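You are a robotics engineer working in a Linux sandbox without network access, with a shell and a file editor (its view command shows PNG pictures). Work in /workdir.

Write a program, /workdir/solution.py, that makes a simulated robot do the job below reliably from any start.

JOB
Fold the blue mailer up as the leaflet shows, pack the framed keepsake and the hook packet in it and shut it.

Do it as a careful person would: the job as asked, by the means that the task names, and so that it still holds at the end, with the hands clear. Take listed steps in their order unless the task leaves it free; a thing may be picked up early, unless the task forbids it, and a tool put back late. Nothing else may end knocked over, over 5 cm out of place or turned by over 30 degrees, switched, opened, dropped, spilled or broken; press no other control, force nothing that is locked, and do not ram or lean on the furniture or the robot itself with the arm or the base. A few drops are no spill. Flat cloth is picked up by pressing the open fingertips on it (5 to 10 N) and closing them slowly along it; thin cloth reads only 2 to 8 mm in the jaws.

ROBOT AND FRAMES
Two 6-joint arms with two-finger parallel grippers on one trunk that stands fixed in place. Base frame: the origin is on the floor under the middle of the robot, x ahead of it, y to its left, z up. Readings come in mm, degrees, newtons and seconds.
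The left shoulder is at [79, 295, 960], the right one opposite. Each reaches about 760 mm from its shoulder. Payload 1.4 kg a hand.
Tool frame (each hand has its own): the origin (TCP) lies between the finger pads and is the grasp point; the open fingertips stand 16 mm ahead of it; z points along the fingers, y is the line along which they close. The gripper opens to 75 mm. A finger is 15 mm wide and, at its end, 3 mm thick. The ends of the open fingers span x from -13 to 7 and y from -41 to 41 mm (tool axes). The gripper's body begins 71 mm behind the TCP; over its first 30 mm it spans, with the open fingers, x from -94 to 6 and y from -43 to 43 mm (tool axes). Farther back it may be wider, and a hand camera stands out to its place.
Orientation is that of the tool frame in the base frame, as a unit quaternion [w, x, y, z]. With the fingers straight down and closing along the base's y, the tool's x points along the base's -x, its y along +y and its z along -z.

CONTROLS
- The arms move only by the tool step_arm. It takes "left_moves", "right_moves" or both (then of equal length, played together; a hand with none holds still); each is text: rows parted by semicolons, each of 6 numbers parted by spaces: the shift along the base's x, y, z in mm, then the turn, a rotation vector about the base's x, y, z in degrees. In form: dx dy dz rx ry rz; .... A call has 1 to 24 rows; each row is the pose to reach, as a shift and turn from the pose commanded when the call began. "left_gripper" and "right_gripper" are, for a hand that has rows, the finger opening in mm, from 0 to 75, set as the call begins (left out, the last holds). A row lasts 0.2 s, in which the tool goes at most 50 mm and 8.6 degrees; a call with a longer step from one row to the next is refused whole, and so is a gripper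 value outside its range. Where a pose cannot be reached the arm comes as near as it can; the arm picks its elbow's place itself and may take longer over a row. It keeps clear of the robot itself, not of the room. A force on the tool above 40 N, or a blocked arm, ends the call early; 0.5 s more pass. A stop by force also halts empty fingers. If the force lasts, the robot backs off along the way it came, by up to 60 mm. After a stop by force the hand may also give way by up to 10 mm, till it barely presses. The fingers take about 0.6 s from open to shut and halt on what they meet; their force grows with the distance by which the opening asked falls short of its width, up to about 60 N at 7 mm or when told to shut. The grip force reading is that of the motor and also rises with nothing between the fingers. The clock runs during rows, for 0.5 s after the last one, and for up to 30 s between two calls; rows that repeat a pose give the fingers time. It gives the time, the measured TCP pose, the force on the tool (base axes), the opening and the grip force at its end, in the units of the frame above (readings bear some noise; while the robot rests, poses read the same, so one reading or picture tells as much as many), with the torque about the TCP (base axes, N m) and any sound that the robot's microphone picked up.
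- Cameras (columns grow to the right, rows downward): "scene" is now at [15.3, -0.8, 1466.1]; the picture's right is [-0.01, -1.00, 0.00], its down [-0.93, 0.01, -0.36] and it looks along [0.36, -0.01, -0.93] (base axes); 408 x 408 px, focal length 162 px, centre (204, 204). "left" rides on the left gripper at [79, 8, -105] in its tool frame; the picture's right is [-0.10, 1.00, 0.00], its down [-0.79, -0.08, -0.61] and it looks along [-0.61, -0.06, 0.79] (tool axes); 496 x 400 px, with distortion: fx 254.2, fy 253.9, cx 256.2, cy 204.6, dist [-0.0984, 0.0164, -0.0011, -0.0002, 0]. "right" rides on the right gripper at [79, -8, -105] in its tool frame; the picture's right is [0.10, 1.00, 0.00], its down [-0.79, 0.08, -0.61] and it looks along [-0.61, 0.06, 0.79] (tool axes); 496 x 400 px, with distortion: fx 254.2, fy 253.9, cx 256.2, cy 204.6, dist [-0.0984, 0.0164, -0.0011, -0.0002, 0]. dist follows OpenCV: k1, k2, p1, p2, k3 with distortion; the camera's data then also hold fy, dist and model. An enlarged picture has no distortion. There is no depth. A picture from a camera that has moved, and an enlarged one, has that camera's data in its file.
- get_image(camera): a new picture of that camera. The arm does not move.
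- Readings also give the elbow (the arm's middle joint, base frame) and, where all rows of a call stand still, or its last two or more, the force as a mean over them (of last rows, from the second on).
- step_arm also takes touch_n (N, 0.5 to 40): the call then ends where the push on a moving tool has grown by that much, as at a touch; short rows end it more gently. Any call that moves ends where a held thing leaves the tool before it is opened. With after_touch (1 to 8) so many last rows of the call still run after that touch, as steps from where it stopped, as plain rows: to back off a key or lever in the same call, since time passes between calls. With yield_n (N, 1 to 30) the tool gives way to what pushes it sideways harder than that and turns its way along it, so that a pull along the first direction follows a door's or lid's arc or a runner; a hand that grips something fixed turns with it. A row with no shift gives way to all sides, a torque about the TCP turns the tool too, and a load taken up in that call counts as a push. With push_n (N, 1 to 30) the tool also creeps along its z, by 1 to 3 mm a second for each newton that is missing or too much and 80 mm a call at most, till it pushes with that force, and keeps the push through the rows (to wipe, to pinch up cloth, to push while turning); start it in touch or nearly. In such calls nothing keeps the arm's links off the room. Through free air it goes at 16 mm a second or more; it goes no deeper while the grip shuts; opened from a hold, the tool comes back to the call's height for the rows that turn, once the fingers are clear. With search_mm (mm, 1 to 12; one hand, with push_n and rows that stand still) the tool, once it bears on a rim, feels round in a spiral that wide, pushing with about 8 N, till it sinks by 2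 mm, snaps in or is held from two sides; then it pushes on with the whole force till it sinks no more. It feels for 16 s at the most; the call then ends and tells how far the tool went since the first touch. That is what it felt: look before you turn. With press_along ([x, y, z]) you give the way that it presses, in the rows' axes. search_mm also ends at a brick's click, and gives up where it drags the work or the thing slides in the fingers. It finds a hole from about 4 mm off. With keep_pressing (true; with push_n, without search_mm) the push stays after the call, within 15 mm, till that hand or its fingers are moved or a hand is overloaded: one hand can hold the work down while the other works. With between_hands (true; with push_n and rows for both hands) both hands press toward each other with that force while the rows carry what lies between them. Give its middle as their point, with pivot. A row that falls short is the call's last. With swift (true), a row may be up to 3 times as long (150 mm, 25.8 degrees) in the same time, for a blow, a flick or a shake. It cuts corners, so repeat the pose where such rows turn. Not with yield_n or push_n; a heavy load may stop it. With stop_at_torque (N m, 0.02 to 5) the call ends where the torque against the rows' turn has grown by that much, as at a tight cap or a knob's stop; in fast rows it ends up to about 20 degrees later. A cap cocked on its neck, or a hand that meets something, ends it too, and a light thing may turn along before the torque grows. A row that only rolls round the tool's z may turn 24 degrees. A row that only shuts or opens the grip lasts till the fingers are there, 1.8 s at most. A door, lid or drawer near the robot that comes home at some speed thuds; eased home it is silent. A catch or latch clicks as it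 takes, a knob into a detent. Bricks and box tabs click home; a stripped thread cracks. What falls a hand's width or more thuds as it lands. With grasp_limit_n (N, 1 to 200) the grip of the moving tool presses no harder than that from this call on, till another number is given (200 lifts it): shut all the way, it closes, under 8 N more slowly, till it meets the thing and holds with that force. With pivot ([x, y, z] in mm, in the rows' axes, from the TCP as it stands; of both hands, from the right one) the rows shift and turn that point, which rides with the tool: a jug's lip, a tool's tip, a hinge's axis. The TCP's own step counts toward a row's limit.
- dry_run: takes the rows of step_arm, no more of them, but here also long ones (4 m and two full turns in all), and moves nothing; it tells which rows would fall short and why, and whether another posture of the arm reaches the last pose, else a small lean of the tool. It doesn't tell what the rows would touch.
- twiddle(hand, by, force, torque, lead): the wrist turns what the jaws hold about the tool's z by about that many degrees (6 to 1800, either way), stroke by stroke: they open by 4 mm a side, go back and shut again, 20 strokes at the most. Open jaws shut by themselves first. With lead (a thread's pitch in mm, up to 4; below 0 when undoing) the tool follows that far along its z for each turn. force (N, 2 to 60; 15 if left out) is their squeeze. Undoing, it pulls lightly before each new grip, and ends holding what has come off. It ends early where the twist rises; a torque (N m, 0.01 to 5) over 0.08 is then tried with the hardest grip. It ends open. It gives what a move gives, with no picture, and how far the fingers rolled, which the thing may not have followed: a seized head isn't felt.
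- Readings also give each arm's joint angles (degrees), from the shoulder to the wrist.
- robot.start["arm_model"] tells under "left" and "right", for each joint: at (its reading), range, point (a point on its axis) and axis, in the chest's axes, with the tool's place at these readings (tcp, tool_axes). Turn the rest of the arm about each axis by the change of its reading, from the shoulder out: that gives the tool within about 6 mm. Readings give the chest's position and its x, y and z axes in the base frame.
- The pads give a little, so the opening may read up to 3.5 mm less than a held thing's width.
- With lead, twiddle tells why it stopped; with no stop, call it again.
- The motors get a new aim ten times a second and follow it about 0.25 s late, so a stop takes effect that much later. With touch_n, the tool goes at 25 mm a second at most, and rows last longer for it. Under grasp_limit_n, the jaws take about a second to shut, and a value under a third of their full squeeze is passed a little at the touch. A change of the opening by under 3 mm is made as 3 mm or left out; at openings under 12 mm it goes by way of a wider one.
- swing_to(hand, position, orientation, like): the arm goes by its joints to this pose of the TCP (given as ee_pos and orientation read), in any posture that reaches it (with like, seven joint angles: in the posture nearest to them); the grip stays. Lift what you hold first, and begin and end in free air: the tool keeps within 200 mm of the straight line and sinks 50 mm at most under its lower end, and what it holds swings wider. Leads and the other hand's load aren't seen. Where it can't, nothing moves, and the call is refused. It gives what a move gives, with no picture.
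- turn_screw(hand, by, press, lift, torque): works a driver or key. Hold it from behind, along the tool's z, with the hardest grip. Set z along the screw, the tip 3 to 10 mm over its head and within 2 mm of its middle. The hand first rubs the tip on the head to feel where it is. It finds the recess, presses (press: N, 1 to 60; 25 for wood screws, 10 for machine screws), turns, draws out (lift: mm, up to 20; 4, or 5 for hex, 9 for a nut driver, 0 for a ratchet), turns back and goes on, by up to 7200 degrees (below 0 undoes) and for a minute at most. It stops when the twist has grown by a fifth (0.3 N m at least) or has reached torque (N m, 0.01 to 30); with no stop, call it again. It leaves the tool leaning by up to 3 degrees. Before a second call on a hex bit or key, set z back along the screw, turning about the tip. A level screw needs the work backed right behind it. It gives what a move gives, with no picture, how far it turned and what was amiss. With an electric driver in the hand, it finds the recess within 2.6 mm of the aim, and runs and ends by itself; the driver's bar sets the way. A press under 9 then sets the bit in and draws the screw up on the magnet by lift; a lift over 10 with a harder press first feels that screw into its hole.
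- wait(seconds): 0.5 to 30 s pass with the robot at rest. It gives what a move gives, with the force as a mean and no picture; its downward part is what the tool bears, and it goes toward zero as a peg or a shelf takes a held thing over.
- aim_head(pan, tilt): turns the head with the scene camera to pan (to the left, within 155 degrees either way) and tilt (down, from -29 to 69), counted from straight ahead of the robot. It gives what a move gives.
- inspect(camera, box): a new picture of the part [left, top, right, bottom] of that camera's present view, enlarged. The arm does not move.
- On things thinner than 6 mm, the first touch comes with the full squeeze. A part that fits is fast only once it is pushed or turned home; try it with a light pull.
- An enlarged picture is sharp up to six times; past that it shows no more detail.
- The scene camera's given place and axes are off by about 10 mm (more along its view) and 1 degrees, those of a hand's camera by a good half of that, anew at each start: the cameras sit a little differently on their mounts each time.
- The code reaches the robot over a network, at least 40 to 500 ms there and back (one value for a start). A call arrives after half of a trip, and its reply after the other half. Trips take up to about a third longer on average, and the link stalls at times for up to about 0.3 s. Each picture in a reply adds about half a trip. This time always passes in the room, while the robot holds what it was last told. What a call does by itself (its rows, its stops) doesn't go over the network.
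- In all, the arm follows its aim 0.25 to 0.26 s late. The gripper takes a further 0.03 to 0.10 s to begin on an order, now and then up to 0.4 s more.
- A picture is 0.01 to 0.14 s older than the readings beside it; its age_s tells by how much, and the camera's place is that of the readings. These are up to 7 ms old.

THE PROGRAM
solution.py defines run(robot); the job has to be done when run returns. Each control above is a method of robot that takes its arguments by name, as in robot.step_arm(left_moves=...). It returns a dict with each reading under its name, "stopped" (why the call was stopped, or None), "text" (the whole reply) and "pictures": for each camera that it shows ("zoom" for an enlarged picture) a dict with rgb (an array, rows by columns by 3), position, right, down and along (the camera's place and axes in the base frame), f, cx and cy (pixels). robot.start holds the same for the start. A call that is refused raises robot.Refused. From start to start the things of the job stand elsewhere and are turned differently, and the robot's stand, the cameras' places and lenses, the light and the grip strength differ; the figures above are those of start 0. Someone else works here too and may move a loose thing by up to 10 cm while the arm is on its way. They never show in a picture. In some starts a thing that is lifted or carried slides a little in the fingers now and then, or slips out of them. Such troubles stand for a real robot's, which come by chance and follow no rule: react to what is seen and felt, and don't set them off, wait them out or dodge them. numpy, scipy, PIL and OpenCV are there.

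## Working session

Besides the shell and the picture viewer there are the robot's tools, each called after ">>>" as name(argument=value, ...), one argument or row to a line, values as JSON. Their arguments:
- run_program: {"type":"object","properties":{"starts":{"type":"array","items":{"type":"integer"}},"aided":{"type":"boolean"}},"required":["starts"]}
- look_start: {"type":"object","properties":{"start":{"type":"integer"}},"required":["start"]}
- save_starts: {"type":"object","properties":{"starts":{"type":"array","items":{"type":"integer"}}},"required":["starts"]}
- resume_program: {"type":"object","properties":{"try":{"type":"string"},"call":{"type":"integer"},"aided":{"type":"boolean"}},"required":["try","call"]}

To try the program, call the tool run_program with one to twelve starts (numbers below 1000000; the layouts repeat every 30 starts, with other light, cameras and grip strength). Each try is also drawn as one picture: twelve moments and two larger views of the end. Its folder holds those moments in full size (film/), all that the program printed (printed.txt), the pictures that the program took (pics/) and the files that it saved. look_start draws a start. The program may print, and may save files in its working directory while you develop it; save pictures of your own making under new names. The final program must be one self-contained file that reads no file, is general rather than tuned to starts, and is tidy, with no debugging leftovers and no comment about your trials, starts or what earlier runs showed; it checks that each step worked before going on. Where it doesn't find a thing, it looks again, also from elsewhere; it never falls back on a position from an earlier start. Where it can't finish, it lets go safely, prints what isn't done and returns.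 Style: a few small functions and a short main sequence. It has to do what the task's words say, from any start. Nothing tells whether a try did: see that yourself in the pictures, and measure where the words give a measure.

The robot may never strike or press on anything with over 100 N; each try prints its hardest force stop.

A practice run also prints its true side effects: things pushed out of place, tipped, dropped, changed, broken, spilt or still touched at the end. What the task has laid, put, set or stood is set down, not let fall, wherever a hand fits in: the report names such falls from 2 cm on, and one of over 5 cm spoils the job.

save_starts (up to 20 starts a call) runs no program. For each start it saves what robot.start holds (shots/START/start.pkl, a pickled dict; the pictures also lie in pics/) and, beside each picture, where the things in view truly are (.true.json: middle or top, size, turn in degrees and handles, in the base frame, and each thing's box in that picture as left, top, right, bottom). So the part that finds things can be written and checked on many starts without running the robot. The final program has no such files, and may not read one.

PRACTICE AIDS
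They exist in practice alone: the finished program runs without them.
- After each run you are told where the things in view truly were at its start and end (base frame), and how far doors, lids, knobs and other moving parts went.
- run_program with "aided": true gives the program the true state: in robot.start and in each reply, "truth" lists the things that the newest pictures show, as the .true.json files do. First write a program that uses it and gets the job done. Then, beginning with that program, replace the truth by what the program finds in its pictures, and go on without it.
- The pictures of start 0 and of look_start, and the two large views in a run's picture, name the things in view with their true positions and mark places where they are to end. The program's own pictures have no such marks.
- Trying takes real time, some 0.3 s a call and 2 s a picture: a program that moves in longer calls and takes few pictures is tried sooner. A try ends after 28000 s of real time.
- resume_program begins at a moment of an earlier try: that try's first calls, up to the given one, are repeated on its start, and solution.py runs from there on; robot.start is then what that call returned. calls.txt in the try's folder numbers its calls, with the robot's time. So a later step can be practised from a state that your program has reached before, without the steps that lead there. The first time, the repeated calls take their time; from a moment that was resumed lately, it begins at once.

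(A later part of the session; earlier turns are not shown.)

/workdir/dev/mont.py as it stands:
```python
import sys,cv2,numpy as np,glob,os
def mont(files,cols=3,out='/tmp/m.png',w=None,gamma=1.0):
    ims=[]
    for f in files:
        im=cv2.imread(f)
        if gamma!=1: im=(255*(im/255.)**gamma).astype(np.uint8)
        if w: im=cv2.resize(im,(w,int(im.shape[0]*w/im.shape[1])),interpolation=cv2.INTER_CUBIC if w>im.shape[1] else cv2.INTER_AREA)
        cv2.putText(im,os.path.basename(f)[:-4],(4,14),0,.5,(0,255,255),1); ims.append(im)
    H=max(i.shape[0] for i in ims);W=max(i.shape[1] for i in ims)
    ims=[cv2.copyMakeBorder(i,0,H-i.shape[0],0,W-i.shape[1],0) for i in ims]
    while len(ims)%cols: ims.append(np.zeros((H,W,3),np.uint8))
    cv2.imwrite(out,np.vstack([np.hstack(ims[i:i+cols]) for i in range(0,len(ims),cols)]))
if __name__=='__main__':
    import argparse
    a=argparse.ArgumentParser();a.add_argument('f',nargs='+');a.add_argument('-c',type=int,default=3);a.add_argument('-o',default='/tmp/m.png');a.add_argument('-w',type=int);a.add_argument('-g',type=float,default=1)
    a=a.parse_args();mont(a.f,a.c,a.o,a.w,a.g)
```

View /workdir/runs/070_start270/film.png

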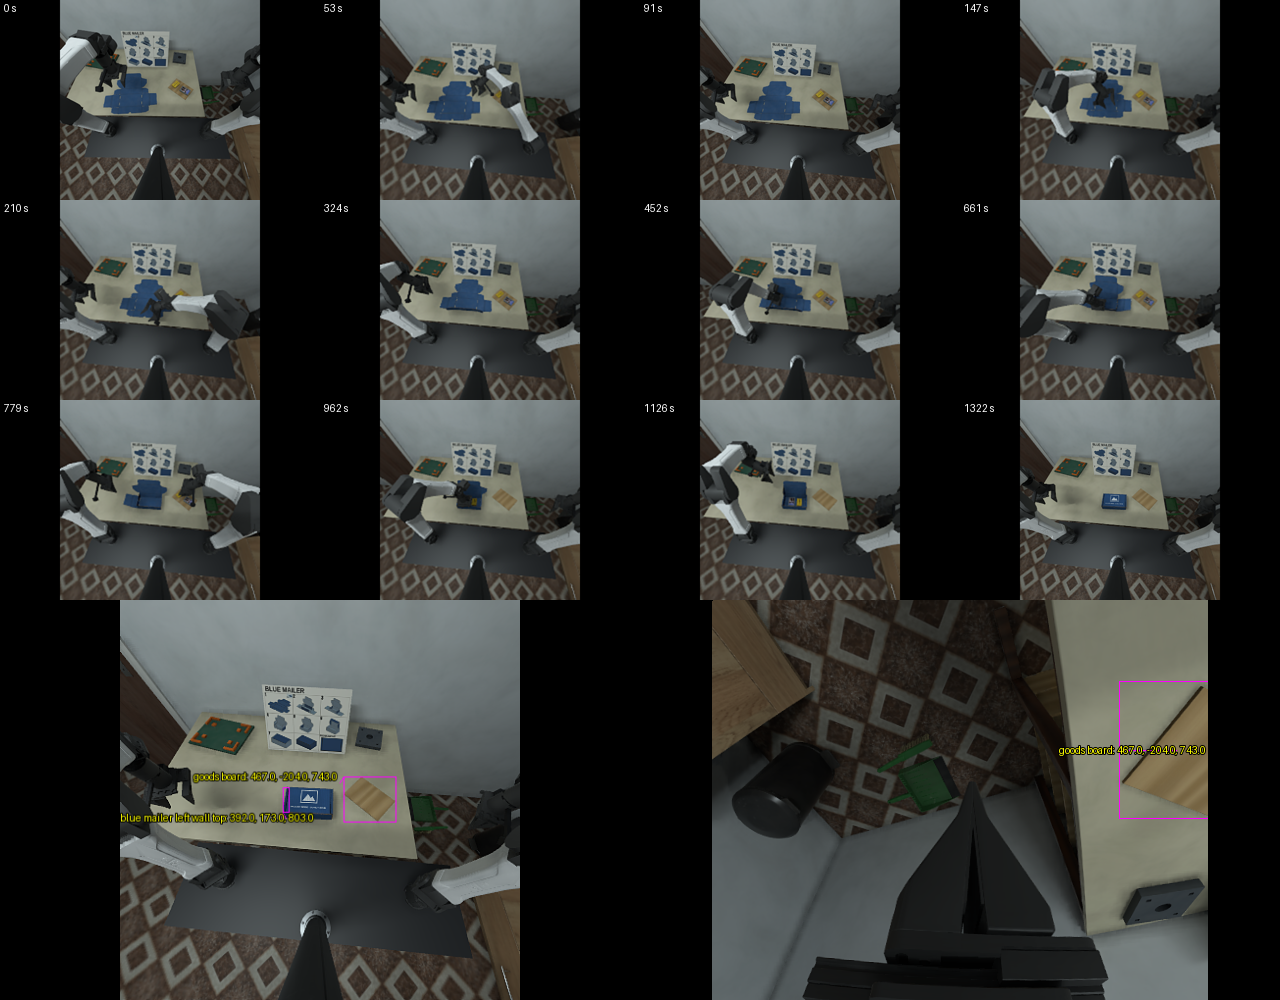

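```bash
cd /workdir/dev && cat > tools/ends.py <<'EOF'
import sys, glob, os, cv2, numpy as np
rows = []
for d in sorted(glob.glob('/workdir/runs/%s_start*' % sys.argv[1])):
    z = sorted(glob.glob(d + '/pics/*_zoom.png'), key=lambda f: int(os.path.basename(f).split('_')[0]))
    l = sorted(glob.glob(d + '/pics/*_left.png'), key=lambda f: int(os.path.basename(f).split('_')[0]))
    ims = []
    for f in (z[-3], z[-1], l[-1]):
        im = cv2.imread(f); im = (255 * (im / 255.) ** 0.7).astype(np.uint8)
        if 'left' in f: im = im[20:300, 110:390]
        ims.append(cv2.resize(im, (250, 250), interpolation=cv2.INTER_AREA))
    row = np.hstack(ims); cv2.putText(row, d.split('start')[1], (4, 16), 0, .6, (0, 0, 255), 2); rows.append(row)
if len(rows) % 2: rows.append(rows[0] * 0)
cv2.imwrite('/tmp/ends_%s.png' % sys.argv[1], np.vstack([np.hstack(rows[i:i + 2]) for i in range(0, len(rows), 2)]))
EOF
python3 tools/ends.py 070
```

```text
(no output)
```

View /tmp/ends_070.png

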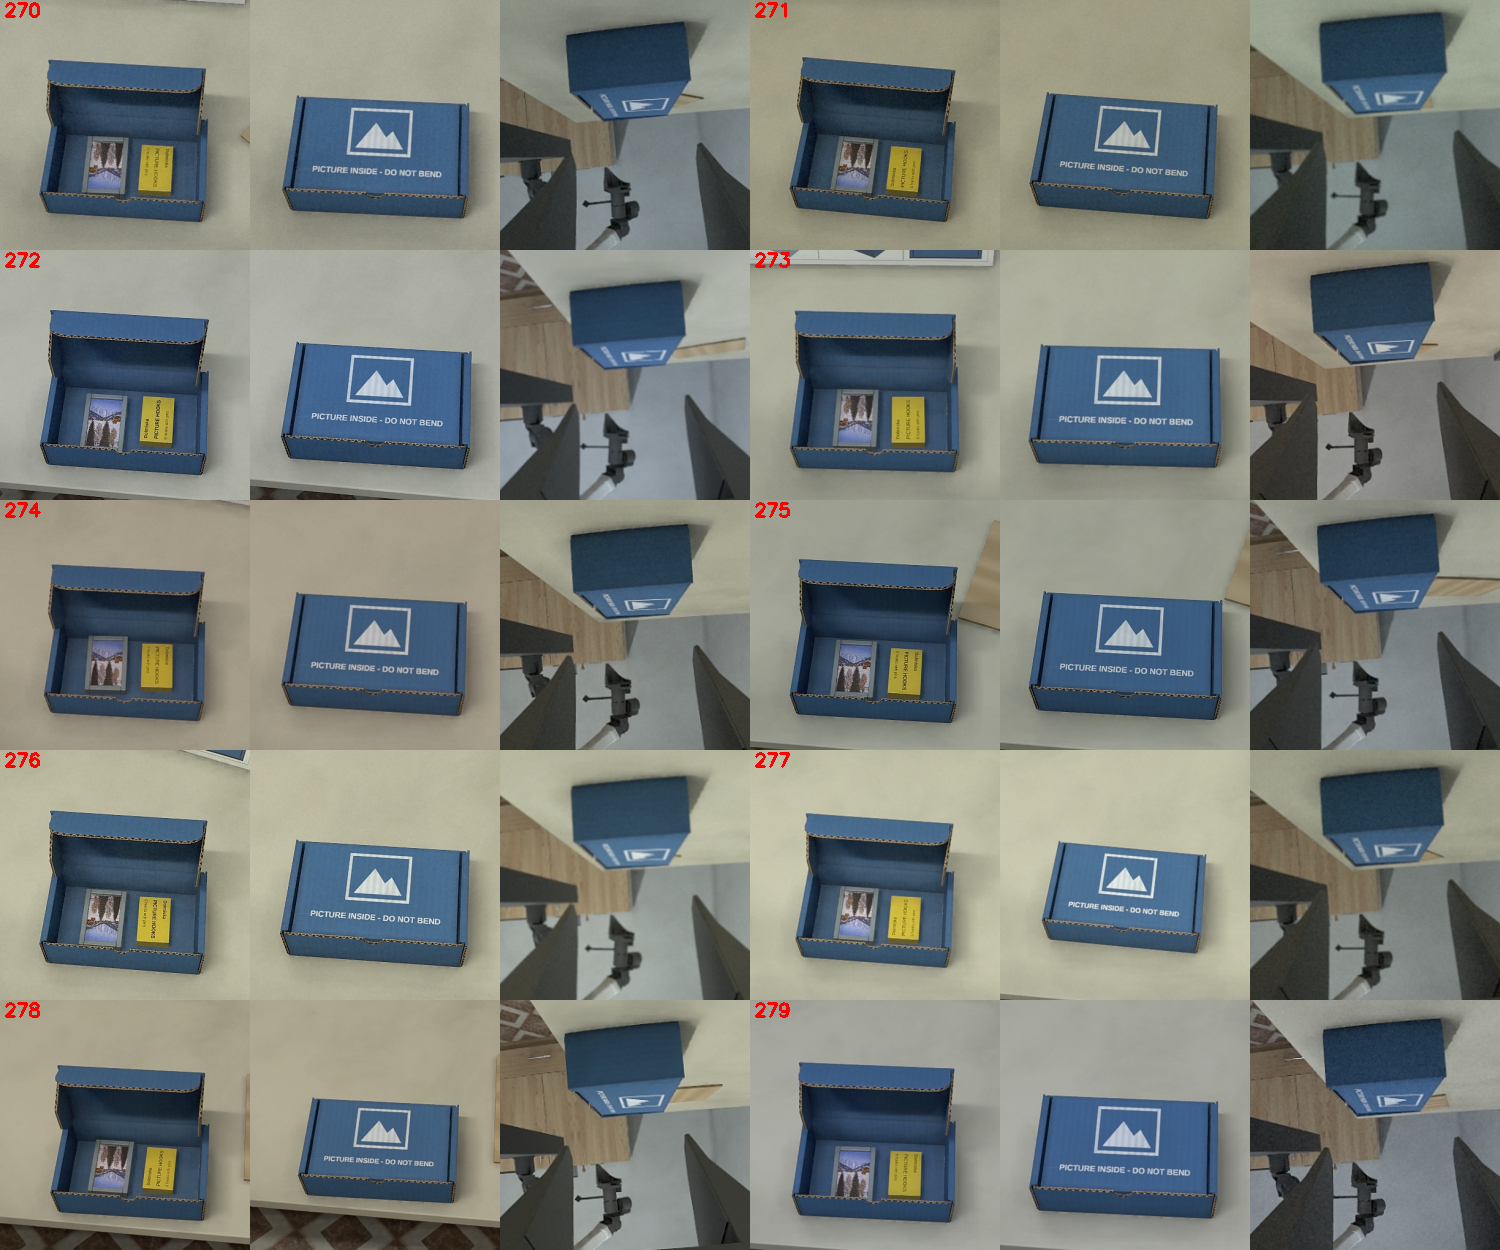

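>>> run_program(
  starts=[280,281,282,283,284,285,286,287,288,289],
)

```text
start 280: the program ran to its end; ended at 1244 s after 536 calls; force stops 0; side effects: none; picture: runs/071_start280/film.png
truly, at the start (base frame, mm): blue mailer middle [389.0, 60.0, 741.0], turned -93.0 degrees; framed keepsake middle [585.0, -194.0, 754.0], turned -82.0 degrees; blue mailer inside top [393.0, 60.0, 743.0], turned -93.0 degrees; hook packet middle [480.0, -201.0, 754.0], turned -91.0 degrees; blue mailer front wall middle [298.0, 66.0, 741.0], turned to 0.0 degrees (shut 90.0, open 0.0); blue mailer left front ear middle [306.0, 193.0, 741.0], turned to -0.0 degrees (shut 90.0, open 0.0); blue mailer left outer wall middle [397.0, 194.0, 741.0], turned to 0.0 degrees (shut 90.0, open 0.0); blue mailer left wall top middle [399.0, 228.0, 741.0], turned to 0.0 degrees (shut 90.0, open 0.0); blue mailer right front ear middle [291.0, -62.0, 741.0], turned to -0.0 degrees (shut 90.0, open 0.0); blue mailer back wall middle [481.0, 55.0, 741.0], turned to -0.0 degrees (shut 90.0, open 0.0); blue mailer left inner wall middle [401.0, 261.0, 741.0], turned to 0.0 degrees (shut 90.0, open 0.0); blue mailer right outer wall middle [381.0, -74.0, 741.0], turned to 0.0 degrees (shut 90.0, open 0.0); blue mailer left back ear middle [487.0, 182.0, 741.0], turned to 0.0 degrees (shut 90.0, open 0.0); blue mailer right wall top middle [379.0, -107.0, 741.0], turned to 0.0 degrees (shut 90.0, open 0.0); blue mailer right back ear middle [472.0, -72.0, 741.0], turned to 0.0 degrees (shut 90.0, open 0.0); blue mailer right inner wall middle [377.0, -141.0, 741.0], turned to 0.0 degrees (shut 90.0, open 0.0)
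truly, at the end (base frame, mm): blue mailer left wall top middle [399.0, 169.0, 803.0], turned to 80.2 degrees (shut 90.0, open 0.0); blue mailer left outer wall middle [399.0, 172.0, 772.0], turned to 89.6 degrees (shut 90.0, open 0.0); blue mailer left inner wall middle [399.0, 165.0, 774.0], turned to 99.0 degrees (shut 90.0, open 0.0); blue mailer left lid wing middle [400.0, 159.0, 778.0], turned to 92.8 degrees (shut 90.0, open 0.0); goods board middle [541.0, -197.0, 743.0], turned -87.0 degrees
truly, parts that move: blue mailer front wall turns from 90 (shut) to 0 (open) degrees: 0 at the start, 0 to 146.8 on the way, 89.4 at the end; blue mailer left front ear turns from 90 (shut) to 0 (open) degrees: -0 at the start, -27.9 to 148 on the way, 89.5 at the end; blue mailer left outer wall turns from 90 (shut) to 0 (open) degrees: 0 at the start, 0 to 90.4 on the way, 89.6 at the end; blue mailer left wall top turns from 90 (shut) to 0 (open) degrees: 0 at the start, 0 to 99.4 on the way, 80.2 at the end; blue mailer right front ear turns from 90 (shut) to 0 (open) degrees: -0 at the start, -27.9 to 144.2 on the way, 89.5 at the end; blue mailer back wall turns from 90 (shut) to 0 (open) degrees: -0 at the start, -0.6 to 144 on the way, 90.7 at the end; blue mailer left inner wall turns from 90 (shut) to 0 (open) degrees: 0 at the start, 0 to 109.4 on the way, 99 at the end; blue mailer right outer wall turns from 90 (shut) to 0 (open) degrees: 0 at the start, 0 to 90.4 on the way, 89.6 at the end

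start 281: the program ran to its end; ended at 1538 s after 699 calls; force stops 0; side effects: none; picture: runs/071_start281/film.png
truly, at the start (base frame, mm): blue mailer middle [321.0, 7.0, 741.0], turned -100.0 degrees; framed keepsake middle [424.0, -310.0, 754.0], turned -73.0 degrees; blue mailer inside top [324.0, 6.0, 743.0], turned -100.0 degrees; hook packet middle [322.0, -334.0, 754.0], turned -82.0 degrees; blue mailer front wall middle [230.0, 23.0, 741.0], turned to 0.0 degrees (shut 90.0, open 0.0); blue mailer left front ear middle [253.0, 148.0, 741.0], turned to -0.0 degrees (shut 90.0, open 0.0); blue mailer right front ear middle [209.0, -103.0, 741.0], turned to -0.0 degrees (shut 90.0, open 0.0); blue mailer left outer wall middle [344.0, 139.0, 741.0], turned to 0.0 degrees (shut 90.0, open 0.0); blue mailer right outer wall middle [298.0, -125.0, 741.0], turned to 0.0 degrees (shut 90.0, open 0.0); blue mailer back wall middle [411.0, -9.0, 741.0], turned to -0.0 degrees (shut 90.0, open 0.0); goods board middle [381.0, -320.0, 743.0], turned -77.0 degrees; blue mailer left wall top middle [349.0, 173.0, 741.0], turned to 0.0 degrees (shut 90.0, open 0.0); blue mailer right wall top middle [292.0, -158.0, 741.0], turned to 0.0 degrees (shut 90.0, open 0.0); blue mailer right inner wall middle [286.0, -191.0, 741.0], turned to 0.0 degrees (shut 90.0, open 0.0); blue mailer left back ear middle [432.0, 117.0, 741.0], turned to 0.0 degrees (shut 90.0, open 0.0); blue mailer right back ear middle [388.0, -134.0, 741.0], turned to 0.0 degrees (shut 90.0, open 0.0)
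truly, at the end (base frame, mm): goods board middle [381.0, -320.0, 743.0], turned -77.0 degrees; blue mailer left wall top middle [388.0, 165.0, 803.0], turned to 81.0 degrees (shut 90.0, open 0.0); blue mailer left outer wall middle [388.0, 168.0, 772.0], turned to 89.6 degrees (shut 90.0, open 0.0); blue mailer left inner wall middle [388.0, 161.0, 774.0], turned to 98.2 degrees (shut 90.0, open 0.0); blue mailer left lid wing middle [389.0, 157.0, 778.0], turned to 89.0 degrees (shut 90.0, open 0.0)
truly, parts that move: blue mailer front wall turns from 90 (shut) to 0 (open) degrees: 0 at the start, 0 to 145.7 on the way, 89.4 at the end; blue mailer left front ear turns from 90 (shut) to 0 (open) degrees: -0 at the start, -25.9 to 145.7 on the way, 89.5 at the end; blue mailer right front ear turns from 90 (shut) to 0 (open) degrees: -0 at the start, -25.9 to 143.3 on the way, 89.5 at the end; blue mailer left outer wall turns from 90 (shut) to 0 (open) degrees: 0 at the start, 0 to 90.4 on the way, 89.6 at the end; blue mailer right outer wall turns from 90 (shut) to 0 (open) degrees: 0 at the start, 0 to 90.4 on the way, 89.6 at the end; blue mailer back wall turns from 90 (shut) to 0 (open) degrees: -0 at the start, -0.4 to 144.1 on the way, 90.7 at the end; blue mailer left wall top turns from 90 (shut) to 0 (open) degrees: 0 at the start, 0 to 99.4 on the way, 81 at the end; blue mailer right wall top turns from 90 (shut) to 0 (open) degrees: 0 at the start, 0 to 98.3 on the way, 80.4 at the end

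start 282: the program ran to its end; ended at 1457 s after 629 calls; force stops 0; side effects: none; picture: runs/071_start282/film.png
truly, at the start (base frame, mm): blue mailer middle [490.0, 263.0, 741.0], turned -101.0 degrees; framed keepsake middle [572.0, -207.0, 754.0], turned -130.0 degrees; blue mailer inside top [494.0, 263.0, 743.0], turned -101.0 degrees; hook packet middle [496.0, -135.0, 754.0], turned -139.0 degrees; blue mailer front wall middle [400.0, 280.0, 741.0], turned to 0.0 degrees (shut 90.0, open 0.0); blue mailer right front ear middle [377.0, 155.0, 741.0], turned to -0.0 degrees (shut 90.0, open 0.0); blue mailer right outer wall middle [465.0, 132.0, 741.0], turned to 0.0 degrees (shut 90.0, open 0.0); blue mailer right wall top middle [459.0, 98.0, 741.0], turned to 0.0 degrees (shut 90.0, open 0.0); blue mailer left front ear middle [424.0, 405.0, 741.0], turned to -0.0 degrees (shut 90.0, open 0.0); blue mailer right inner wall middle [453.0, 66.0, 741.0], turned to 0.0 degrees (shut 90.0, open 0.0); blue mailer left outer wall middle [514.0, 395.0, 741.0], turned to 0.0 degrees (shut 90.0, open 0.0); blue mailer back wall middle [580.0, 246.0, 741.0], turned to -0.0 degrees (shut 90.0, open 0.0); blue mailer right back ear middle [556.0, 122.0, 741.0], turned to 0.0 degrees (shut 90.0, open 0.0); blue mailer left wall top middle [521.0, 428.0, 741.0], turned to 0.0 degrees (shut 90.0, open 0.0); blue mailer left inner wall middle [527.0, 461.0, 741.0], turned to 0.0 degrees (shut 90.0, open 0.0); blue mailer left back ear middle [602.0, 372.0, 741.0], turned to 0.0 degrees (shut 90.0, open 0.0)
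truly, at the end (base frame, mm): blue mailer middle [425.0, 74.0, 741.0], turned -87.0 degrees; framed keepsake middle [427.0, 113.0, 751.0], turned -82.0 degrees; blue mailer inside top [429.0, 75.0, 743.0], turned -87.0 degrees; hook packet middle [436.0, -52.0, 748.0], turned -177.0 degrees; blue mailer left lid wing middle [480.0, 192.0, 864.0], turned to 1.2 degrees (shut 90.0, open 0.0); blue mailer left wall top middle [419.0, 175.0, 803.0], turned to 80.4 degrees (shut 90.0, open 0.0); blue mailer left outer wall middle [419.0, 178.0, 772.0], turned to 89.6 degrees (shut 90.0, open 0.0); blue mailer left inner wall middle [420.0, 171.0, 774.0], turned to 98.9 degrees (shut 90.0, open 0.0)
truly, parts that move: blue mailer front wall turns from 90 (shut) to 0 (open) degrees: 0 at the start, 0 to 142.8 on the way, 89.6 at the end; blue mailer right front ear turns from 90 (shut) to 0 (open) degrees: -0 at the start, -18 to 142.5 on the way, 89.5 at the end; blue mailer right outer wall turns from 90 (shut) to 0 (open) degrees: 0 at the start, 0 to 90.4 on the way, 89.6 at the end; blue mailer right wall top turns from 90 (shut) to 0 (open) degrees: 0 at the start, 0 to 97.8 on the way, 83.4 at the end; blue mailer left front ear turns from 90 (shut) to 0 (open) degrees: -0 at the start, -18 to 148.3 on the way, 89.5 at the end; blue mailer right inner wall turns from 90 (shut) to 0 (open) degrees: 0 at the start, 0 to 110.6 on the way, 95.9 at the end; blue mailer left outer wall turns from 90 (shut) to 0 (open) degrees: 0 at the start, 0 to 90.4 on the way, 89.6 at the end; blue mailer back wall turns from 90 (shut) to 0 (open) degrees: -0 at the start, -0.9 to 144.1 on the way, 89.7 at the end
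Trying again: the right hand did not get hold of the card
Trying again: the right hand did not get hold of the card
Trying again: the hook packet is no longer where it was
Trying again: the hook packet is no longer where it was
Trying again: the hook packet is no longer where it was
Trying again: the hook packet is no longer where it was
Trying again: the hook packet is no longer where it was
Trying again: the hook packet is no longer where it was
Trying again: the hook packet is no longer where it was
The job is not done; it failed at: packing the goods

start 283: the program ran to its end; ended at 1370 s after 536 calls; force stops 1, the hardest at 40 N; side effects: none; picture: runs/071_start283/film.png
truly, at the start (base frame, mm): blue mailer middle [402.0, 137.0, 741.0], turned -71.0 degrees; framed keepsake middle [450.0, -352.0, 754.0], turned -137.0 degrees; blue mailer inside top [406.0, 138.0, 743.0], turned -71.0 degrees; hook packet middle [385.0, -270.0, 754.0], turned -146.0 degrees; blue mailer right front ear middle [358.0, -13.0, 741.0], turned to -0.0 degrees (shut 90.0, open 0.0); blue mailer right inner wall middle [468.0, -53.0, 741.0], turned to 0.0 degrees (shut 90.0, open 0.0); goods board middle [422.0, -317.0, 743.0], turned -141.0 degrees; blue mailer left inner wall middle [337.0, 327.0, 741.0], turned to 0.0 degrees (shut 90.0, open 0.0); blue mailer right wall top middle [457.0, -22.0, 741.0], turned to 0.0 degrees (shut 90.0, open 0.0); blue mailer left wall top middle [348.0, 295.0, 741.0], turned to 0.0 degrees (shut 90.0, open 0.0); blue mailer right outer wall middle [446.0, 10.0, 741.0], turned to 0.0 degrees (shut 90.0, open 0.0); blue mailer left outer wall middle [359.0, 263.0, 741.0], turned to 0.0 degrees (shut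 90.0, open 0.0); blue mailer left front ear middle [275.0, 228.0, 741.0], turned to -0.0 degrees (shut 90.0, open 0.0); blue mailer left back ear middle [447.0, 287.0, 741.0], turned to 0.0 degrees (shut 90.0, open 0.0); blue mailer right back ear middle [530.0, 46.0, 741.0], turned to 0.0 degrees (shut 90.0, open 0.0); blue mailer front wall middle [316.0, 107.0, 741.0], turned to 0.0 degrees (shut 90.0, open 0.0)
truly, at the end (base frame, mm): goods board middle [422.0, -317.0, 743.0], turned -141.0 degrees; blue mailer left wall top middle [403.0, 164.0, 803.0], turned to 80.8 degrees (shut 90.0, open 0.0); blue mailer left outer wall middle [403.0, 167.0, 772.0], turned to 89.6 degrees (shut 90.0, open 0.0); blue mailer left inner wall middle [403.0, 160.0, 774.0], turned to 98.5 degrees (shut 90.0, open 0.0); blue mailer left lid wing middle [404.0, 154.0, 778.0], turned to 92.7 degrees (shut 90.0, open 0.0)
truly, parts that move: blue mailer right front ear turns from 90 (shut) to 0 (open) degrees: -0 at the start, -23 to 143.1 on the way, 89.5 at the end; blue mailer right inner wall turns from 90 (shut) to 0 (open) degrees: 0 at the start, 0 to 110 on the way, 99 at the end; blue mailer left inner wall turns from 90 (shut) to 0 (open) degrees: 0 at the start, 0 to 108.1 on the way, 98.5 at the end; blue mailer right wall top turns from 90 (shut) to 0 (open) degrees: 0 at the start, 0 to 98.5 on the way, 80.2 at the end; blue mailer left wall top turns from 90 (shut) to 0 (open) degrees: 0 at the start, 0 to 99.7 on the way, 80.8 at the end; blue mailer right outer wall turns from 90 (shut) to 0 (open) degrees: 0 at the start, 0 to 90.4 on the way, 89.6 at the end; blue mailer left outer wall turns from 90 (shut) to 0 (open) degrees: 0 at the start, 0 to 90.4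 on the way, 89.6 at the end; blue mailer left front ear turns from 90 (shut) to 0 (open) degrees: -0 at the start, -23 to 146.8 on the way, 89.5 at the end

start 284: the program ran to its end; ended at 1418 s after 624 calls; force stops 0; side effects: none; picture: runs/071_start284/film.png
truly, at the start (base frame, mm): blue mailer middle [459.0, 122.0, 741.0], turned -127.0 degrees; framed keepsake middle [475.0, -233.0, 754.0], turned 18.0 degrees; blue mailer inside top [462.0, 120.0, 743.0], turned -127.0 degrees; hook packet middle [500.0, -335.0, 754.0], turned 9.0 degrees; blue mailer left front ear middle [463.0, 278.0, 741.0], turned to -0.0 degrees (shut 90.0, open 0.0); blue mailer left inner wall middle [580.0, 282.0, 741.0], turned to 0.0 degrees (shut 90.0, open 0.0); blue mailer front wall middle [385.0, 177.0, 741.0], turned to 0.0 degrees (shut 90.0, open 0.0); blue mailer left wall top middle [560.0, 256.0, 741.0], turned to 0.0 degrees (shut 90.0, open 0.0); blue mailer left outer wall middle [540.0, 229.0, 741.0], turned to 0.0 degrees (shut 90.0, open 0.0); goods board middle [485.0, -276.0, 743.0], turned 14.0 degrees
truly, at the end (base frame, mm): goods board middle [485.0, -276.0, 743.0], turned 14.0 degrees; blue mailer left wall top middle [385.0, 165.0, 803.0], turned to 80.2 degrees (shut 90.0, open 0.0); blue mailer left outer wall middle [385.0, 168.0, 772.0], turned to 89.6 degrees (shut 90.0, open 0.0); blue mailer left inner wall middle [385.0, 161.0, 774.0], turned to 99.0 degrees (shut 90.0, open 0.0); blue mailer left lid wing middle [386.0, 154.0, 778.0], turned to 96.0 degrees (shut 90.0, open 0.0)
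truly, parts that move: blue mailer left front ear turns from 90 (shut) to 0 (open) degrees: -0 at the start, -27.9 to 146.4 on the way, 89.5 at the end; blue mailer left inner wall turns from 90 (shut) to 0 (open) degrees: 0 at the start, 0 to 109.3 on the way, 99 at the end; blue mailer front wall turns from 90 (shut) to 0 (open) degrees: 0 at the start, 0 to 146.8 on the way, 89.4 at the end; blue mailer left wall top turns from 90 (shut) to 0 (open) degrees: 0 at the start, 0 to 99.4 on the way, 80.2 at the end; blue mailer left outer wall turns from 90 (shut) to 0 (open) degrees: 0 at the start, 0 to 90.4 on the way, 89.6 at the end; blue mailer left back ear turns from 90 (shut) to 0 (open) degrees: 0 at the start, -7.7 to 149.2 on the way, 89.6 at the end; blue mailer back wall turns from 90 (shut) to 0 (open) degrees: -0 at the start, -0.5 to 144.2 on the way, 90.7 at the end; blue mailer left lid wing turns from 90 (shut) to 0 (open) degrees: 0 at the start, 0 to 160.8 on the way, 96 at the end

start 285: the program ran to its end; ended at 1346 s after 610 calls; force stops 1, the hardest at 55 N; side effects: none; picture: runs/071_start285/film.png
truly, at the start (base frame, mm): blue mailer middle [454.0, 266.0, 741.0], turned -107.0 degrees; framed keepsake middle [494.0, -202.0, 754.0], turned 147.0 degrees; blue mailer inside top [458.0, 265.0, 743.0], turned -107.0 degrees; hook packet middle [558.0, -119.0, 754.0], turned 138.0 degrees; blue mailer left front ear middle [406.0, 415.0, 741.0], turned to -0.0 degrees (shut 90.0, open 0.0); blue mailer left inner wall middle [515.0, 458.0, 741.0], turned to 0.0 degrees (shut 90.0, open 0.0); blue mailer left wall top middle [505.0, 427.0, 741.0], turned to 0.0 degrees (shut 90.0, open 0.0); blue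 mailer left outer wall middle [495.0, 394.0, 741.0], turned to 0.0 degrees (shut 90.0, open 0.0); blue mailer front wall middle [367.0, 294.0, 741.0], turned to 0.0 degrees (shut 90.0, open 0.0); goods board middle [521.0, -166.0, 743.0], turned 143.0 degrees; blue mailer left back ear middle [579.0, 361.0, 741.0], turned to 0.0 degrees (shut 90.0, open 0.0)
truly, at the end (base frame, mm): blue mailer left wall top middle [384.0, 170.0, 803.0], turned to 81.2 degrees (shut 90.0, open 0.0); blue mailer left outer wall middle [384.0, 173.0, 772.0], turned to 89.6 degrees (shut 90.0, open 0.0); blue mailer left inner wall middle [384.0, 166.0, 774.0], turned to 98.0 degrees (shut 90.0, open 0.0); blue mailer left lid wing middle [385.0, 162.0, 778.0], turned to 89.0 degrees (shut 90.0, open 0.0)
truly, parts that move: blue mailer left front ear turns from 90 (shut) to 0 (open) degrees: -0 at the start, -32.6 to 148.2 on the way, 89.5 at the end; blue mailer left inner wall turns from 90 (shut) to 0 (open) degrees: 0 at the start, 0 to 108.5 on the way, 98 at the end; blue mailer left wall top turns from 90 (shut) to 0 (open) degrees: 0 at the start, 0 to 99.6 on the way, 81.2 at the end; blue mailer left outer wall turns from 90 (shut) to 0 (open) degrees: 0 at the start, 0 to 90.4 on the way, 89.6 at the end; blue mailer front wall turns from 90 (shut) to 0 (open) degrees: 0 at the start, 0 to 148.1 on the way, 89.4 at the end; blue mailer left back ear turns from 90 (shut) to 0 (open) degrees: 0 at the start, -6.8 to 150 on the way, 89.6 at the end; blue mailer right front ear turns from 90 (shut) to 0 (open) degrees: -0 at the start, -32.6 to 143.7 on the way, 89.5 at the end; blue mailer back wall turns from 90 (shut) to 0 (open) degrees: -0 at the start, -0 to 143.9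 on the way, 90.7 at the end

start 286: the program ran to its end; ended at 1452 s after 636 calls; force stops 0; side effects: none; picture: runs/071_start286/film.png
truly, at the start (base frame, mm): blue mailer middle [424.0, 219.0, 741.0], turned -85.0 degrees; framed keepsake middle [601.0, -134.0, 754.0], turned 19.0 degrees; blue mailer inside top [428.0, 220.0, 743.0], turned -85.0 degrees; hook packet middle [629.0, -235.0, 754.0], turned 10.0 degrees; blue mailer front wall middle [333.0, 212.0, 741.0], turned to 0.0 degrees (shut 90.0, open 0.0); blue mailer right front ear middle [344.0, 85.0, 741.0], turned to -0.0 degrees (shut 90.0, open 0.0); blue mailer right outer wall middle [435.0, 86.0, 741.0], turned to 0.0 degrees (shut 90.0, open 0.0); blue mailer right wall top middle [438.0, 52.0, 741.0], turned to 0.0 degrees (shut 90.0, open 0.0); blue mailer left front ear middle [324.0, 339.0, 741.0], turned to -0.0 degrees (shut 90.0, open 0.0); blue mailer right inner wall middle [440.0, 19.0, 741.0], turned to 0.0 degrees (shut 90.0, open 0.0); blue mailer back wall middle [516.0, 227.0, 741.0], turned to -0.0 degrees (shut 90.0, open 0.0); blue mailer right back ear middle [525.0, 100.0, 741.0], turned to 0.0 degrees (shut 90.0, open 0.0); blue mailer left outer wall middle [414.0, 353.0, 741.0], turned to 0.0 degrees (shut 90.0, open 0.0); blue mailer left wall top middle [411.0, 387.0, 741.0], turned to 0.0 degrees (shut 90.0, open 0.0); blue mailer left back ear middle [505.0, 353.0, 741.0], turned to 0.0 degrees (shut 90.0, open 0.0); blue mailer left inner wall middle [408.0, 420.0, 741.0], turned to 0.0 degrees (shut 90.0, open 0.0)
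truly, at the end (base frame, mm): blue mailer middle [410.0, 58.0, 741.0], turned -93.0 degrees; blue mailer left wall top middle [415.0, 158.0, 803.0], turned to 81.0 degrees (shut 90.0, open 0.0); blue mailer left outer wall middle [415.0, 161.0, 772.0], turned to 89.6 degrees (shut 90.0, open 0.0); blue mailer left inner wall middle [415.0, 154.0, 774.0], turned to 98.2 degrees (shut 90.0, open 0.0); blue mailer left lid wing middle [415.0, 148.0, 778.0], turned to 93.7 degrees (shut 90.0, open 0.0)
truly, parts that move: blue mailer front wall turns from 90 (shut) to 0 (open) degrees: 0 at the start, 0 to 144.4 on the way, 89.4 at the end; blue mailer right front ear turns from 90 (shut) to 0 (open) degrees: -0 at the start, -22.2 to 143 on the way, 89.5 at the end; blue mailer right outer wall turns from 90 (shut) to 0 (open) degrees: 0 at the start, 0 to 90.5 on the way, 89.6 at the end; blue mailer right wall top turns from 90 (shut) to 0 (open) degrees: 0 at the start, 0 to 98.5 on the way, 82.2 at the end; blue mailer left front ear turns from 90 (shut) to 0 (open) degrees: -0 at the start, -22.2 to 146.3 on the way, 89.5 at the end; blue mailer right inner wall turns from 90 (shut) to 0 (open) degrees: 0 at the start, 0 to 110.5 on the way, 97 at the end; blue mailer back wall turns from 90 (shut) to 0 (open) degrees: -0 at the start, -0.1 to 143.9 on the way, 90.7 at the end; blue mailer right back ear turns from 90 (shut) to 0 (open) degrees: 0 at the start, -16.9 to 150.7 on the way, 89.6 at the end

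start 287: the program ran to its end; ended at 1531 s after 574 calls; force stops 0; side effects: none; picture: runs/071_start287/film.png
truly, at the start (base frame, mm): blue mailer middle [428.0, 74.0, 741.0], turned -120.0 degrees; framed keepsake middle [484.0, -241.0, 754.0], turned 23.0 degrees; blue mailer inside top [432.0, 72.0, 743.0], turned -120.0 degrees; hook packet middle [518.0, -340.0, 754.0], turned 14.0 degrees; blue mailer left front ear middle [413.0, 230.0, 741.0], turned to -0.0 degrees (shut 90.0, open 0.0); blue mailer left inner wall middle [529.0, 248.0, 741.0], turned to 0.0 degrees (shut 90.0, open 0.0); blue mailer front wall middle [349.0, 120.0, 741.0], turned to 0.0 degrees (shut 90.0, open 0.0); blue mailer left outer wall middle [495.0, 190.0, 741.0], turned to 0.0 degrees (shut 90.0, open 0.0); goods board middle [499.0, -283.0, 743.0], turned 19.0 degrees
truly, at the end (base frame, mm): goods board middle [499.0, -283.0, 743.0], turned 19.0 degrees; blue mailer left wall top middle [419.0, 164.0, 803.0], turned to 80.8 degrees (shut 90.0, open 0.0); blue mailer left outer wall middle [419.0, 167.0, 772.0], turned to 89.6 degrees (shut 90.0, open 0.0); blue mailer left inner wall middle [419.0, 160.0, 774.0], turned to 98.5 degrees (shut 90.0, open 0.0); blue mailer left lid wing middle [419.0, 154.0, 778.0], turned to 94.3 degrees (shut 90.0, open 0.0)
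truly, parts that move: blue mailer left front ear turns from 90 (shut) to 0 (open) degrees: -0 at the start, -17.7 to 146.6 on the way, 89.5 at the end; blue mailer left inner wall turns from 90 (shut) to 0 (open) degrees: 0 at the start, 0 to 107.5 on the way, 98.5 at the end; blue mailer front wall turns from 90 (shut) to 0 (open) degrees: 0 at the start, 0 to 142.7 on the way, 89.4 at the end; blue mailer left outer wall turns from 90 (shut) to 0 (open) degrees: 0 at the start, 0 to 90.4 on the way, 89.6 at the end; blue mailer right inner wall turns from 90 (shut) to 0 (open) degrees: 0 at the start, 0 to 110.3 on the way, 96.8 at the end; blue mailer left back ear turns from 90 (shut) to 0 (open) degrees: 0 at the start, -17.9 to 149.2 on the way, 89.6 at the end; blue mailer back wall turns from 90 (shut) to 0 (open) degrees: -0 at the start, -0.2 to 143.9 on the way, 90.7 at the end; blue mailer left lid wing turns from 90 (shut) to 0 (open) degrees: 0 at the start, 0 to 157.8 on the way, 94.3 at the end

start 288: the program ran to its end; ended at 1601 s after 633 calls; force stops 0; side effects: none; picture: runs/071_start288/film.png
truly, at the start (base frame, mm): blue mailer middle [458.0, 157.0, 741.0], turned -68.0 degrees; framed keepsake middle [487.0, -176.0, 754.0], turned 114.0 degrees; blue mailer inside top [462.0, 158.0, 743.0], turned -68.0 degrees; hook packet middle [586.0, -139.0, 754.0], turned 105.0 degrees; blue mailer left inner wall middle [382.0, 343.0, 741.0], turned to 0.0 degrees (shut 90.0, open 0.0); blue mailer left wall top middle [394.0, 312.0, 741.0], turned to 0.0 degrees (shut 90.0, open 0.0); blue mailer left outer wall middle [407.0, 281.0, 741.0], turned to 0.0 degrees (shut 90.0, open 0.0); blue mailer left back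 ear middle [494.0, 309.0, 741.0], turned to 0.0 degrees (shut 90.0, open 0.0); blue mailer left front ear middle [326.0, 240.0, 741.0], turned to -0.0 degrees (shut 90.0, open 0.0); blue mailer left lid wing middle [584.0, 332.0, 741.0], turned to 0.0 degrees (shut 90.0, open 0.0); goods board middle [529.0, -160.0, 743.0], turned 110.0 degrees
truly, at the end (base frame, mm): blue mailer left wall top middle [401.0, 158.0, 803.0], turned to 81.2 degrees (shut 90.0, open 0.0); blue mailer left outer wall middle [401.0, 162.0, 772.0], turned to 89.6 degrees (shut 90.0, open 0.0); blue mailer left inner wall middle [401.0, 155.0, 774.0], turned to 98.0 degrees (shut 90.0, open 0.0); blue mailer left lid wing middle [402.0, 149.0, 778.0], turned to 93.0 degrees (shut 90.0, open 0.0)
truly, parts that move: blue mailer left inner wall turns from 90 (shut) to 0 (open) degrees: 0 at the start, 0 to 111 on the way, 98 at the end; blue mailer left wall top turns from 90 (shut) to 0 (open) degrees: 0 at the start, 0 to 99.5 on the way, 81.2 at the end; blue mailer left outer wall turns from 90 (shut) to 0 (open) degrees: 0 at the start, 0 to 90.4 on the way, 89.6 at the end; blue mailer left back ear turns from 90 (shut) to 0 (open) degrees: 0 at the start, -7.9 to 149.3 on the way, 89.6 at the end; blue mailer left front ear turns from 90 (shut) to 0 (open) degrees: -0 at the start, -26.9 to 147.5 on the way, 89.5 at the end; blue mailer left lid wing turns from 90 (shut) to 0 (open) degrees: 0 at the start, 0 to 155.8 on the way, 93 at the end; blue mailer front wall turns from 90 (shut) to 0 (open) degrees: 0 at the start, 0 to 146 on the way, 89.4 at the end; blue mailer back wall turns from 90 (shut) to 0 (open) degrees: -0 at the start, -0 to 144.4 on the way, 90.7 at the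 end

start 289: the program ran to its end; ended at 1436 s after 657 calls; force stops 0; side effects: none; picture: runs/071_start289/film.png
truly, at the start (base frame, mm): blue mailer middle [424.0, 221.0, 741.0], turned -102.0 degrees; framed keepsake middle [530.0, -169.0, 754.0], turned -71.0 degrees; blue mailer inside top [427.0, 220.0, 743.0], turned -102.0 degrees; hook packet middle [428.0, -197.0, 754.0], turned -80.0 degrees; blue mailer left front ear middle [362.0, 365.0, 741.0], turned to -0.0 degrees (shut 90.0, open 0.0); blue mailer left inner wall middle [466.0, 418.0, 741.0], turned to 0.0 degrees (shut 90.0, open 0.0); blue mailer left wall top middle [459.0, 385.0, 741.0], turned to 0.0 degrees (shut 90.0, open 0.0); blue mailer left outer wall middle [452.0, 352.0, 741.0], turned to 0.0 degrees (shut 90.0, open 0.0); blue mailer front wall middle [334.0, 241.0, 741.0], turned to 0.0 degrees (shut 90.0, open 0.0); goods board middle [486.0, -181.0, 743.0], turned -75.0 degrees; blue mailer left back ear middle [539.0, 326.0, 741.0], turned to 0.0 degrees (shut 90.0, open 0.0)
truly, at the end (base frame, mm): blue mailer left wall top middle [403.0, 160.0, 803.0], turned to 80.5 degrees (shut 90.0, open 0.0); blue mailer left outer wall middle [403.0, 163.0, 772.0], turned to 89.6 degrees (shut 90.0, open 0.0); blue mailer left inner wall middle [403.0, 156.0, 774.0], turned to 98.8 degrees (shut 90.0, open 0.0); blue mailer left lid wing middle [404.0, 150.0, 778.0], turned to 93.0 degrees (shut 90.0, open 0.0); goods board middle [486.0, -181.0, 743.0], turned -75.0 degrees
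truly, parts that move: blue mailer left front ear turns from 90 (shut) to 0 (open) degrees: -0 at the start, -26.5 to 150.6 on the way, 89.5 at the end; blue mailer left inner wall turns from 90 (shut) to 0 (open) degrees: 0 at the start, 0 to 108.4 on the way, 98.8 at the end; blue mailer left wall top turns from 90 (shut) to 0 (open) degrees: 0 at the start, 0 to 99.7 on the way, 80.5 at the end; blue mailer left outer wall turns from 90 (shut) to 0 (open) degrees: 0 at the start, 0 to 90.4 on the way, 89.6 at the end; blue mailer front wall turns from 90 (shut) to 0 (open) degrees: 0 at the start, 0 to 145.9 on the way, 89.4 at the end; blue mailer left back ear turns from 90 (shut) to 0 (open) degrees: 0 at the start, -6.7 to 144 on the way, 89.6 at the end; blue mailer right front ear turns from 90 (shut) to 0 (open) degrees: -0 at the start, -26.5 to 144.8 on the way, 89.5 at the end; blue mailer back wall turns from 90 (shut) to 0 (open) degrees: -0 at the start, -0 to 143.8 on the way, 90.7 at the end
```

```bash
cd /workdir/dev && python3 tools/ends.py 071 && ls ../runs/071_start282/pics/*.png | xargs -n1 basename | awk -F_ '$1>380' | sed 's/.png//' | tr '\n' ' '; echo; grep -n "dry_run" ../runs/071_start282/calls.txt | tr '\n' ';'
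```

```text
384_zoom 397_zoom 401_zoom 408_zoom 412_zoom 453_zoom 457_zoom 464_zoom 470_zoom 498_zoom 499_zoom 500_zoom 501_zoom 502_zoom 509_right 516_zoom 527_zoom 528_zoom 529_zoom 530_zoom 531_zoom 538_right 545_zoom 555_zoom 556_zoom 557_zoom 562_zoom 569_zoom 570_zoom 571_zoom 572_zoom 573_zoom 579_right 586_zoom 587_zoom 588_zoom 589_zoom 590_zoom 596_right 604_zoom 605_zoom 606_zoom 607_zoom 608_zoom 614_right 621_zoom 622_zoom 623_zoom 624_zoom 625_zoom 631_right 639_zoom 640_zoom 641_zoom 642_zoom 643_zoom 649_right 656_zoom 657_zoom 658_zoom 659_zoom 660_zoom 666_right 673_zoom 674_zoom 675_zoom 676_zoom 677_zoom 684_right 691_zoom 
448:448 1103.8 s dry_run;476:476 1161.4 s dry_run;516:516 1246.6 s dry_run;533:533 1277.6 s dry_run;550:550 1308.2 s dry_run;567:567 1338.7 s dry_run;584:584 1369.5 s dry_run;601:601 1400.2 s dry_run;618:618 1430.7 s dry_run;
```

View /tmp/ends_071.png

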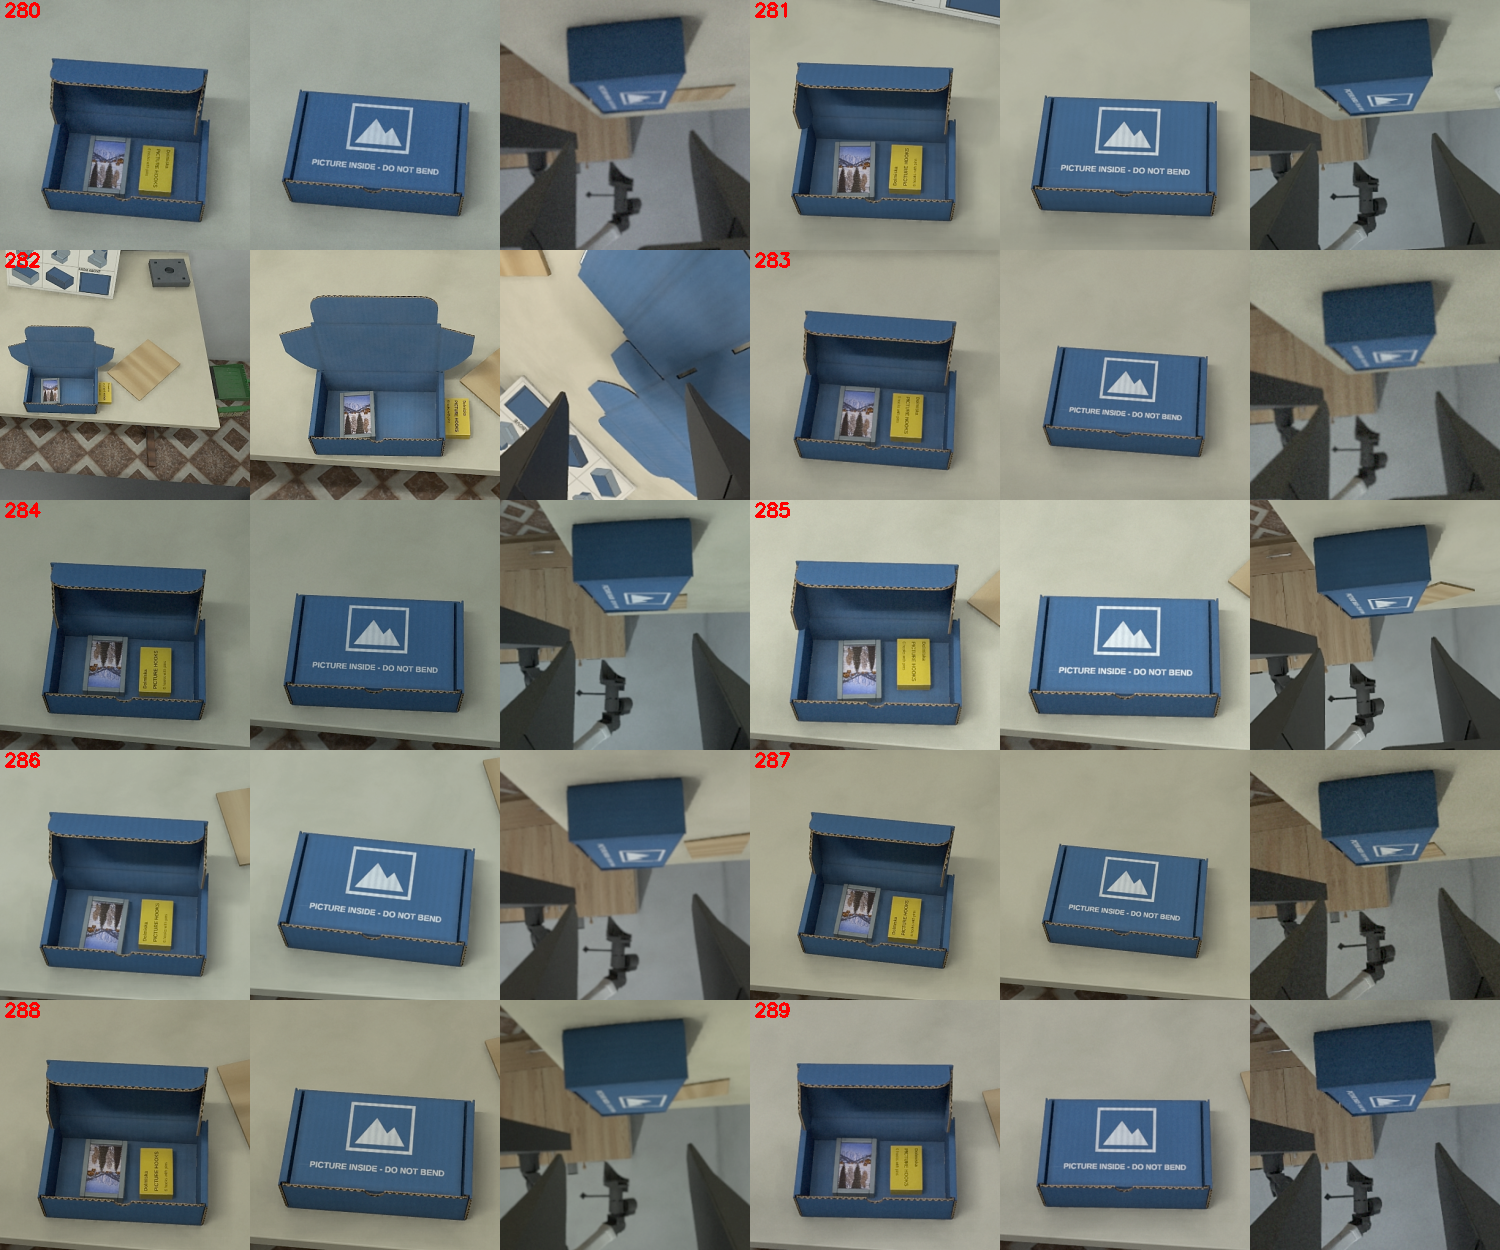

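```bash
cd /workdir/runs/071_start282/pics && python3 /workdir/dev/mont.py 530_zoom.png 538_right.png 545_zoom.png 555_zoom.png 556_zoom.png 557_zoom.png 562_zoom.png 569_zoom.png -c 4 -w 380; sed -n 474,512p ../calls.txt | cut -c1-110 | tr '\n' ';'
```

```text
474 1159.0 s inspect;475 1160.8 s step_arm;476 1161.4 s dry_run;477 1165.8 s step_arm;478 1168.0 s step_arm;479 1169.3 s wait;480 1169.6 s get_image;481 1172.4 s step_arm;482 1175.4 s step_arm;483 1177.0 s step_arm;484 1178.8 s step_arm;485 1184.5 s step_arm;486 1185.9 s step_arm;487 1186.3 s inspect;488 1190.9 s step_arm;489 1192.2 s wait;490 1194.2 s step_arm;491 1196.2 s step_arm;492 1198.2 s step_arm;493 1200.7 s step_arm;494 1202.7 s step_arm;495 1207.7 s step_arm;496 1211.7 s step_arm;497 1212.0 s inspect;498 1212.9 s inspect;499 1214.9 s inspect;500 1217.7 s step_arm;501 1222.1 s step_arm;502 1223.4 s wait;503 1223.7 s inspect;504 1226.0 s step_arm;505 1228.4 s step_arm;506 1232.2 s step_arm;507 1234.1 s step_arm;508 1239.5 s step_arm;509 1242.0 s step_arm;510 1242.3 s inspect;511 1242.8 s inspect;512 1243.3 s inspect;
```

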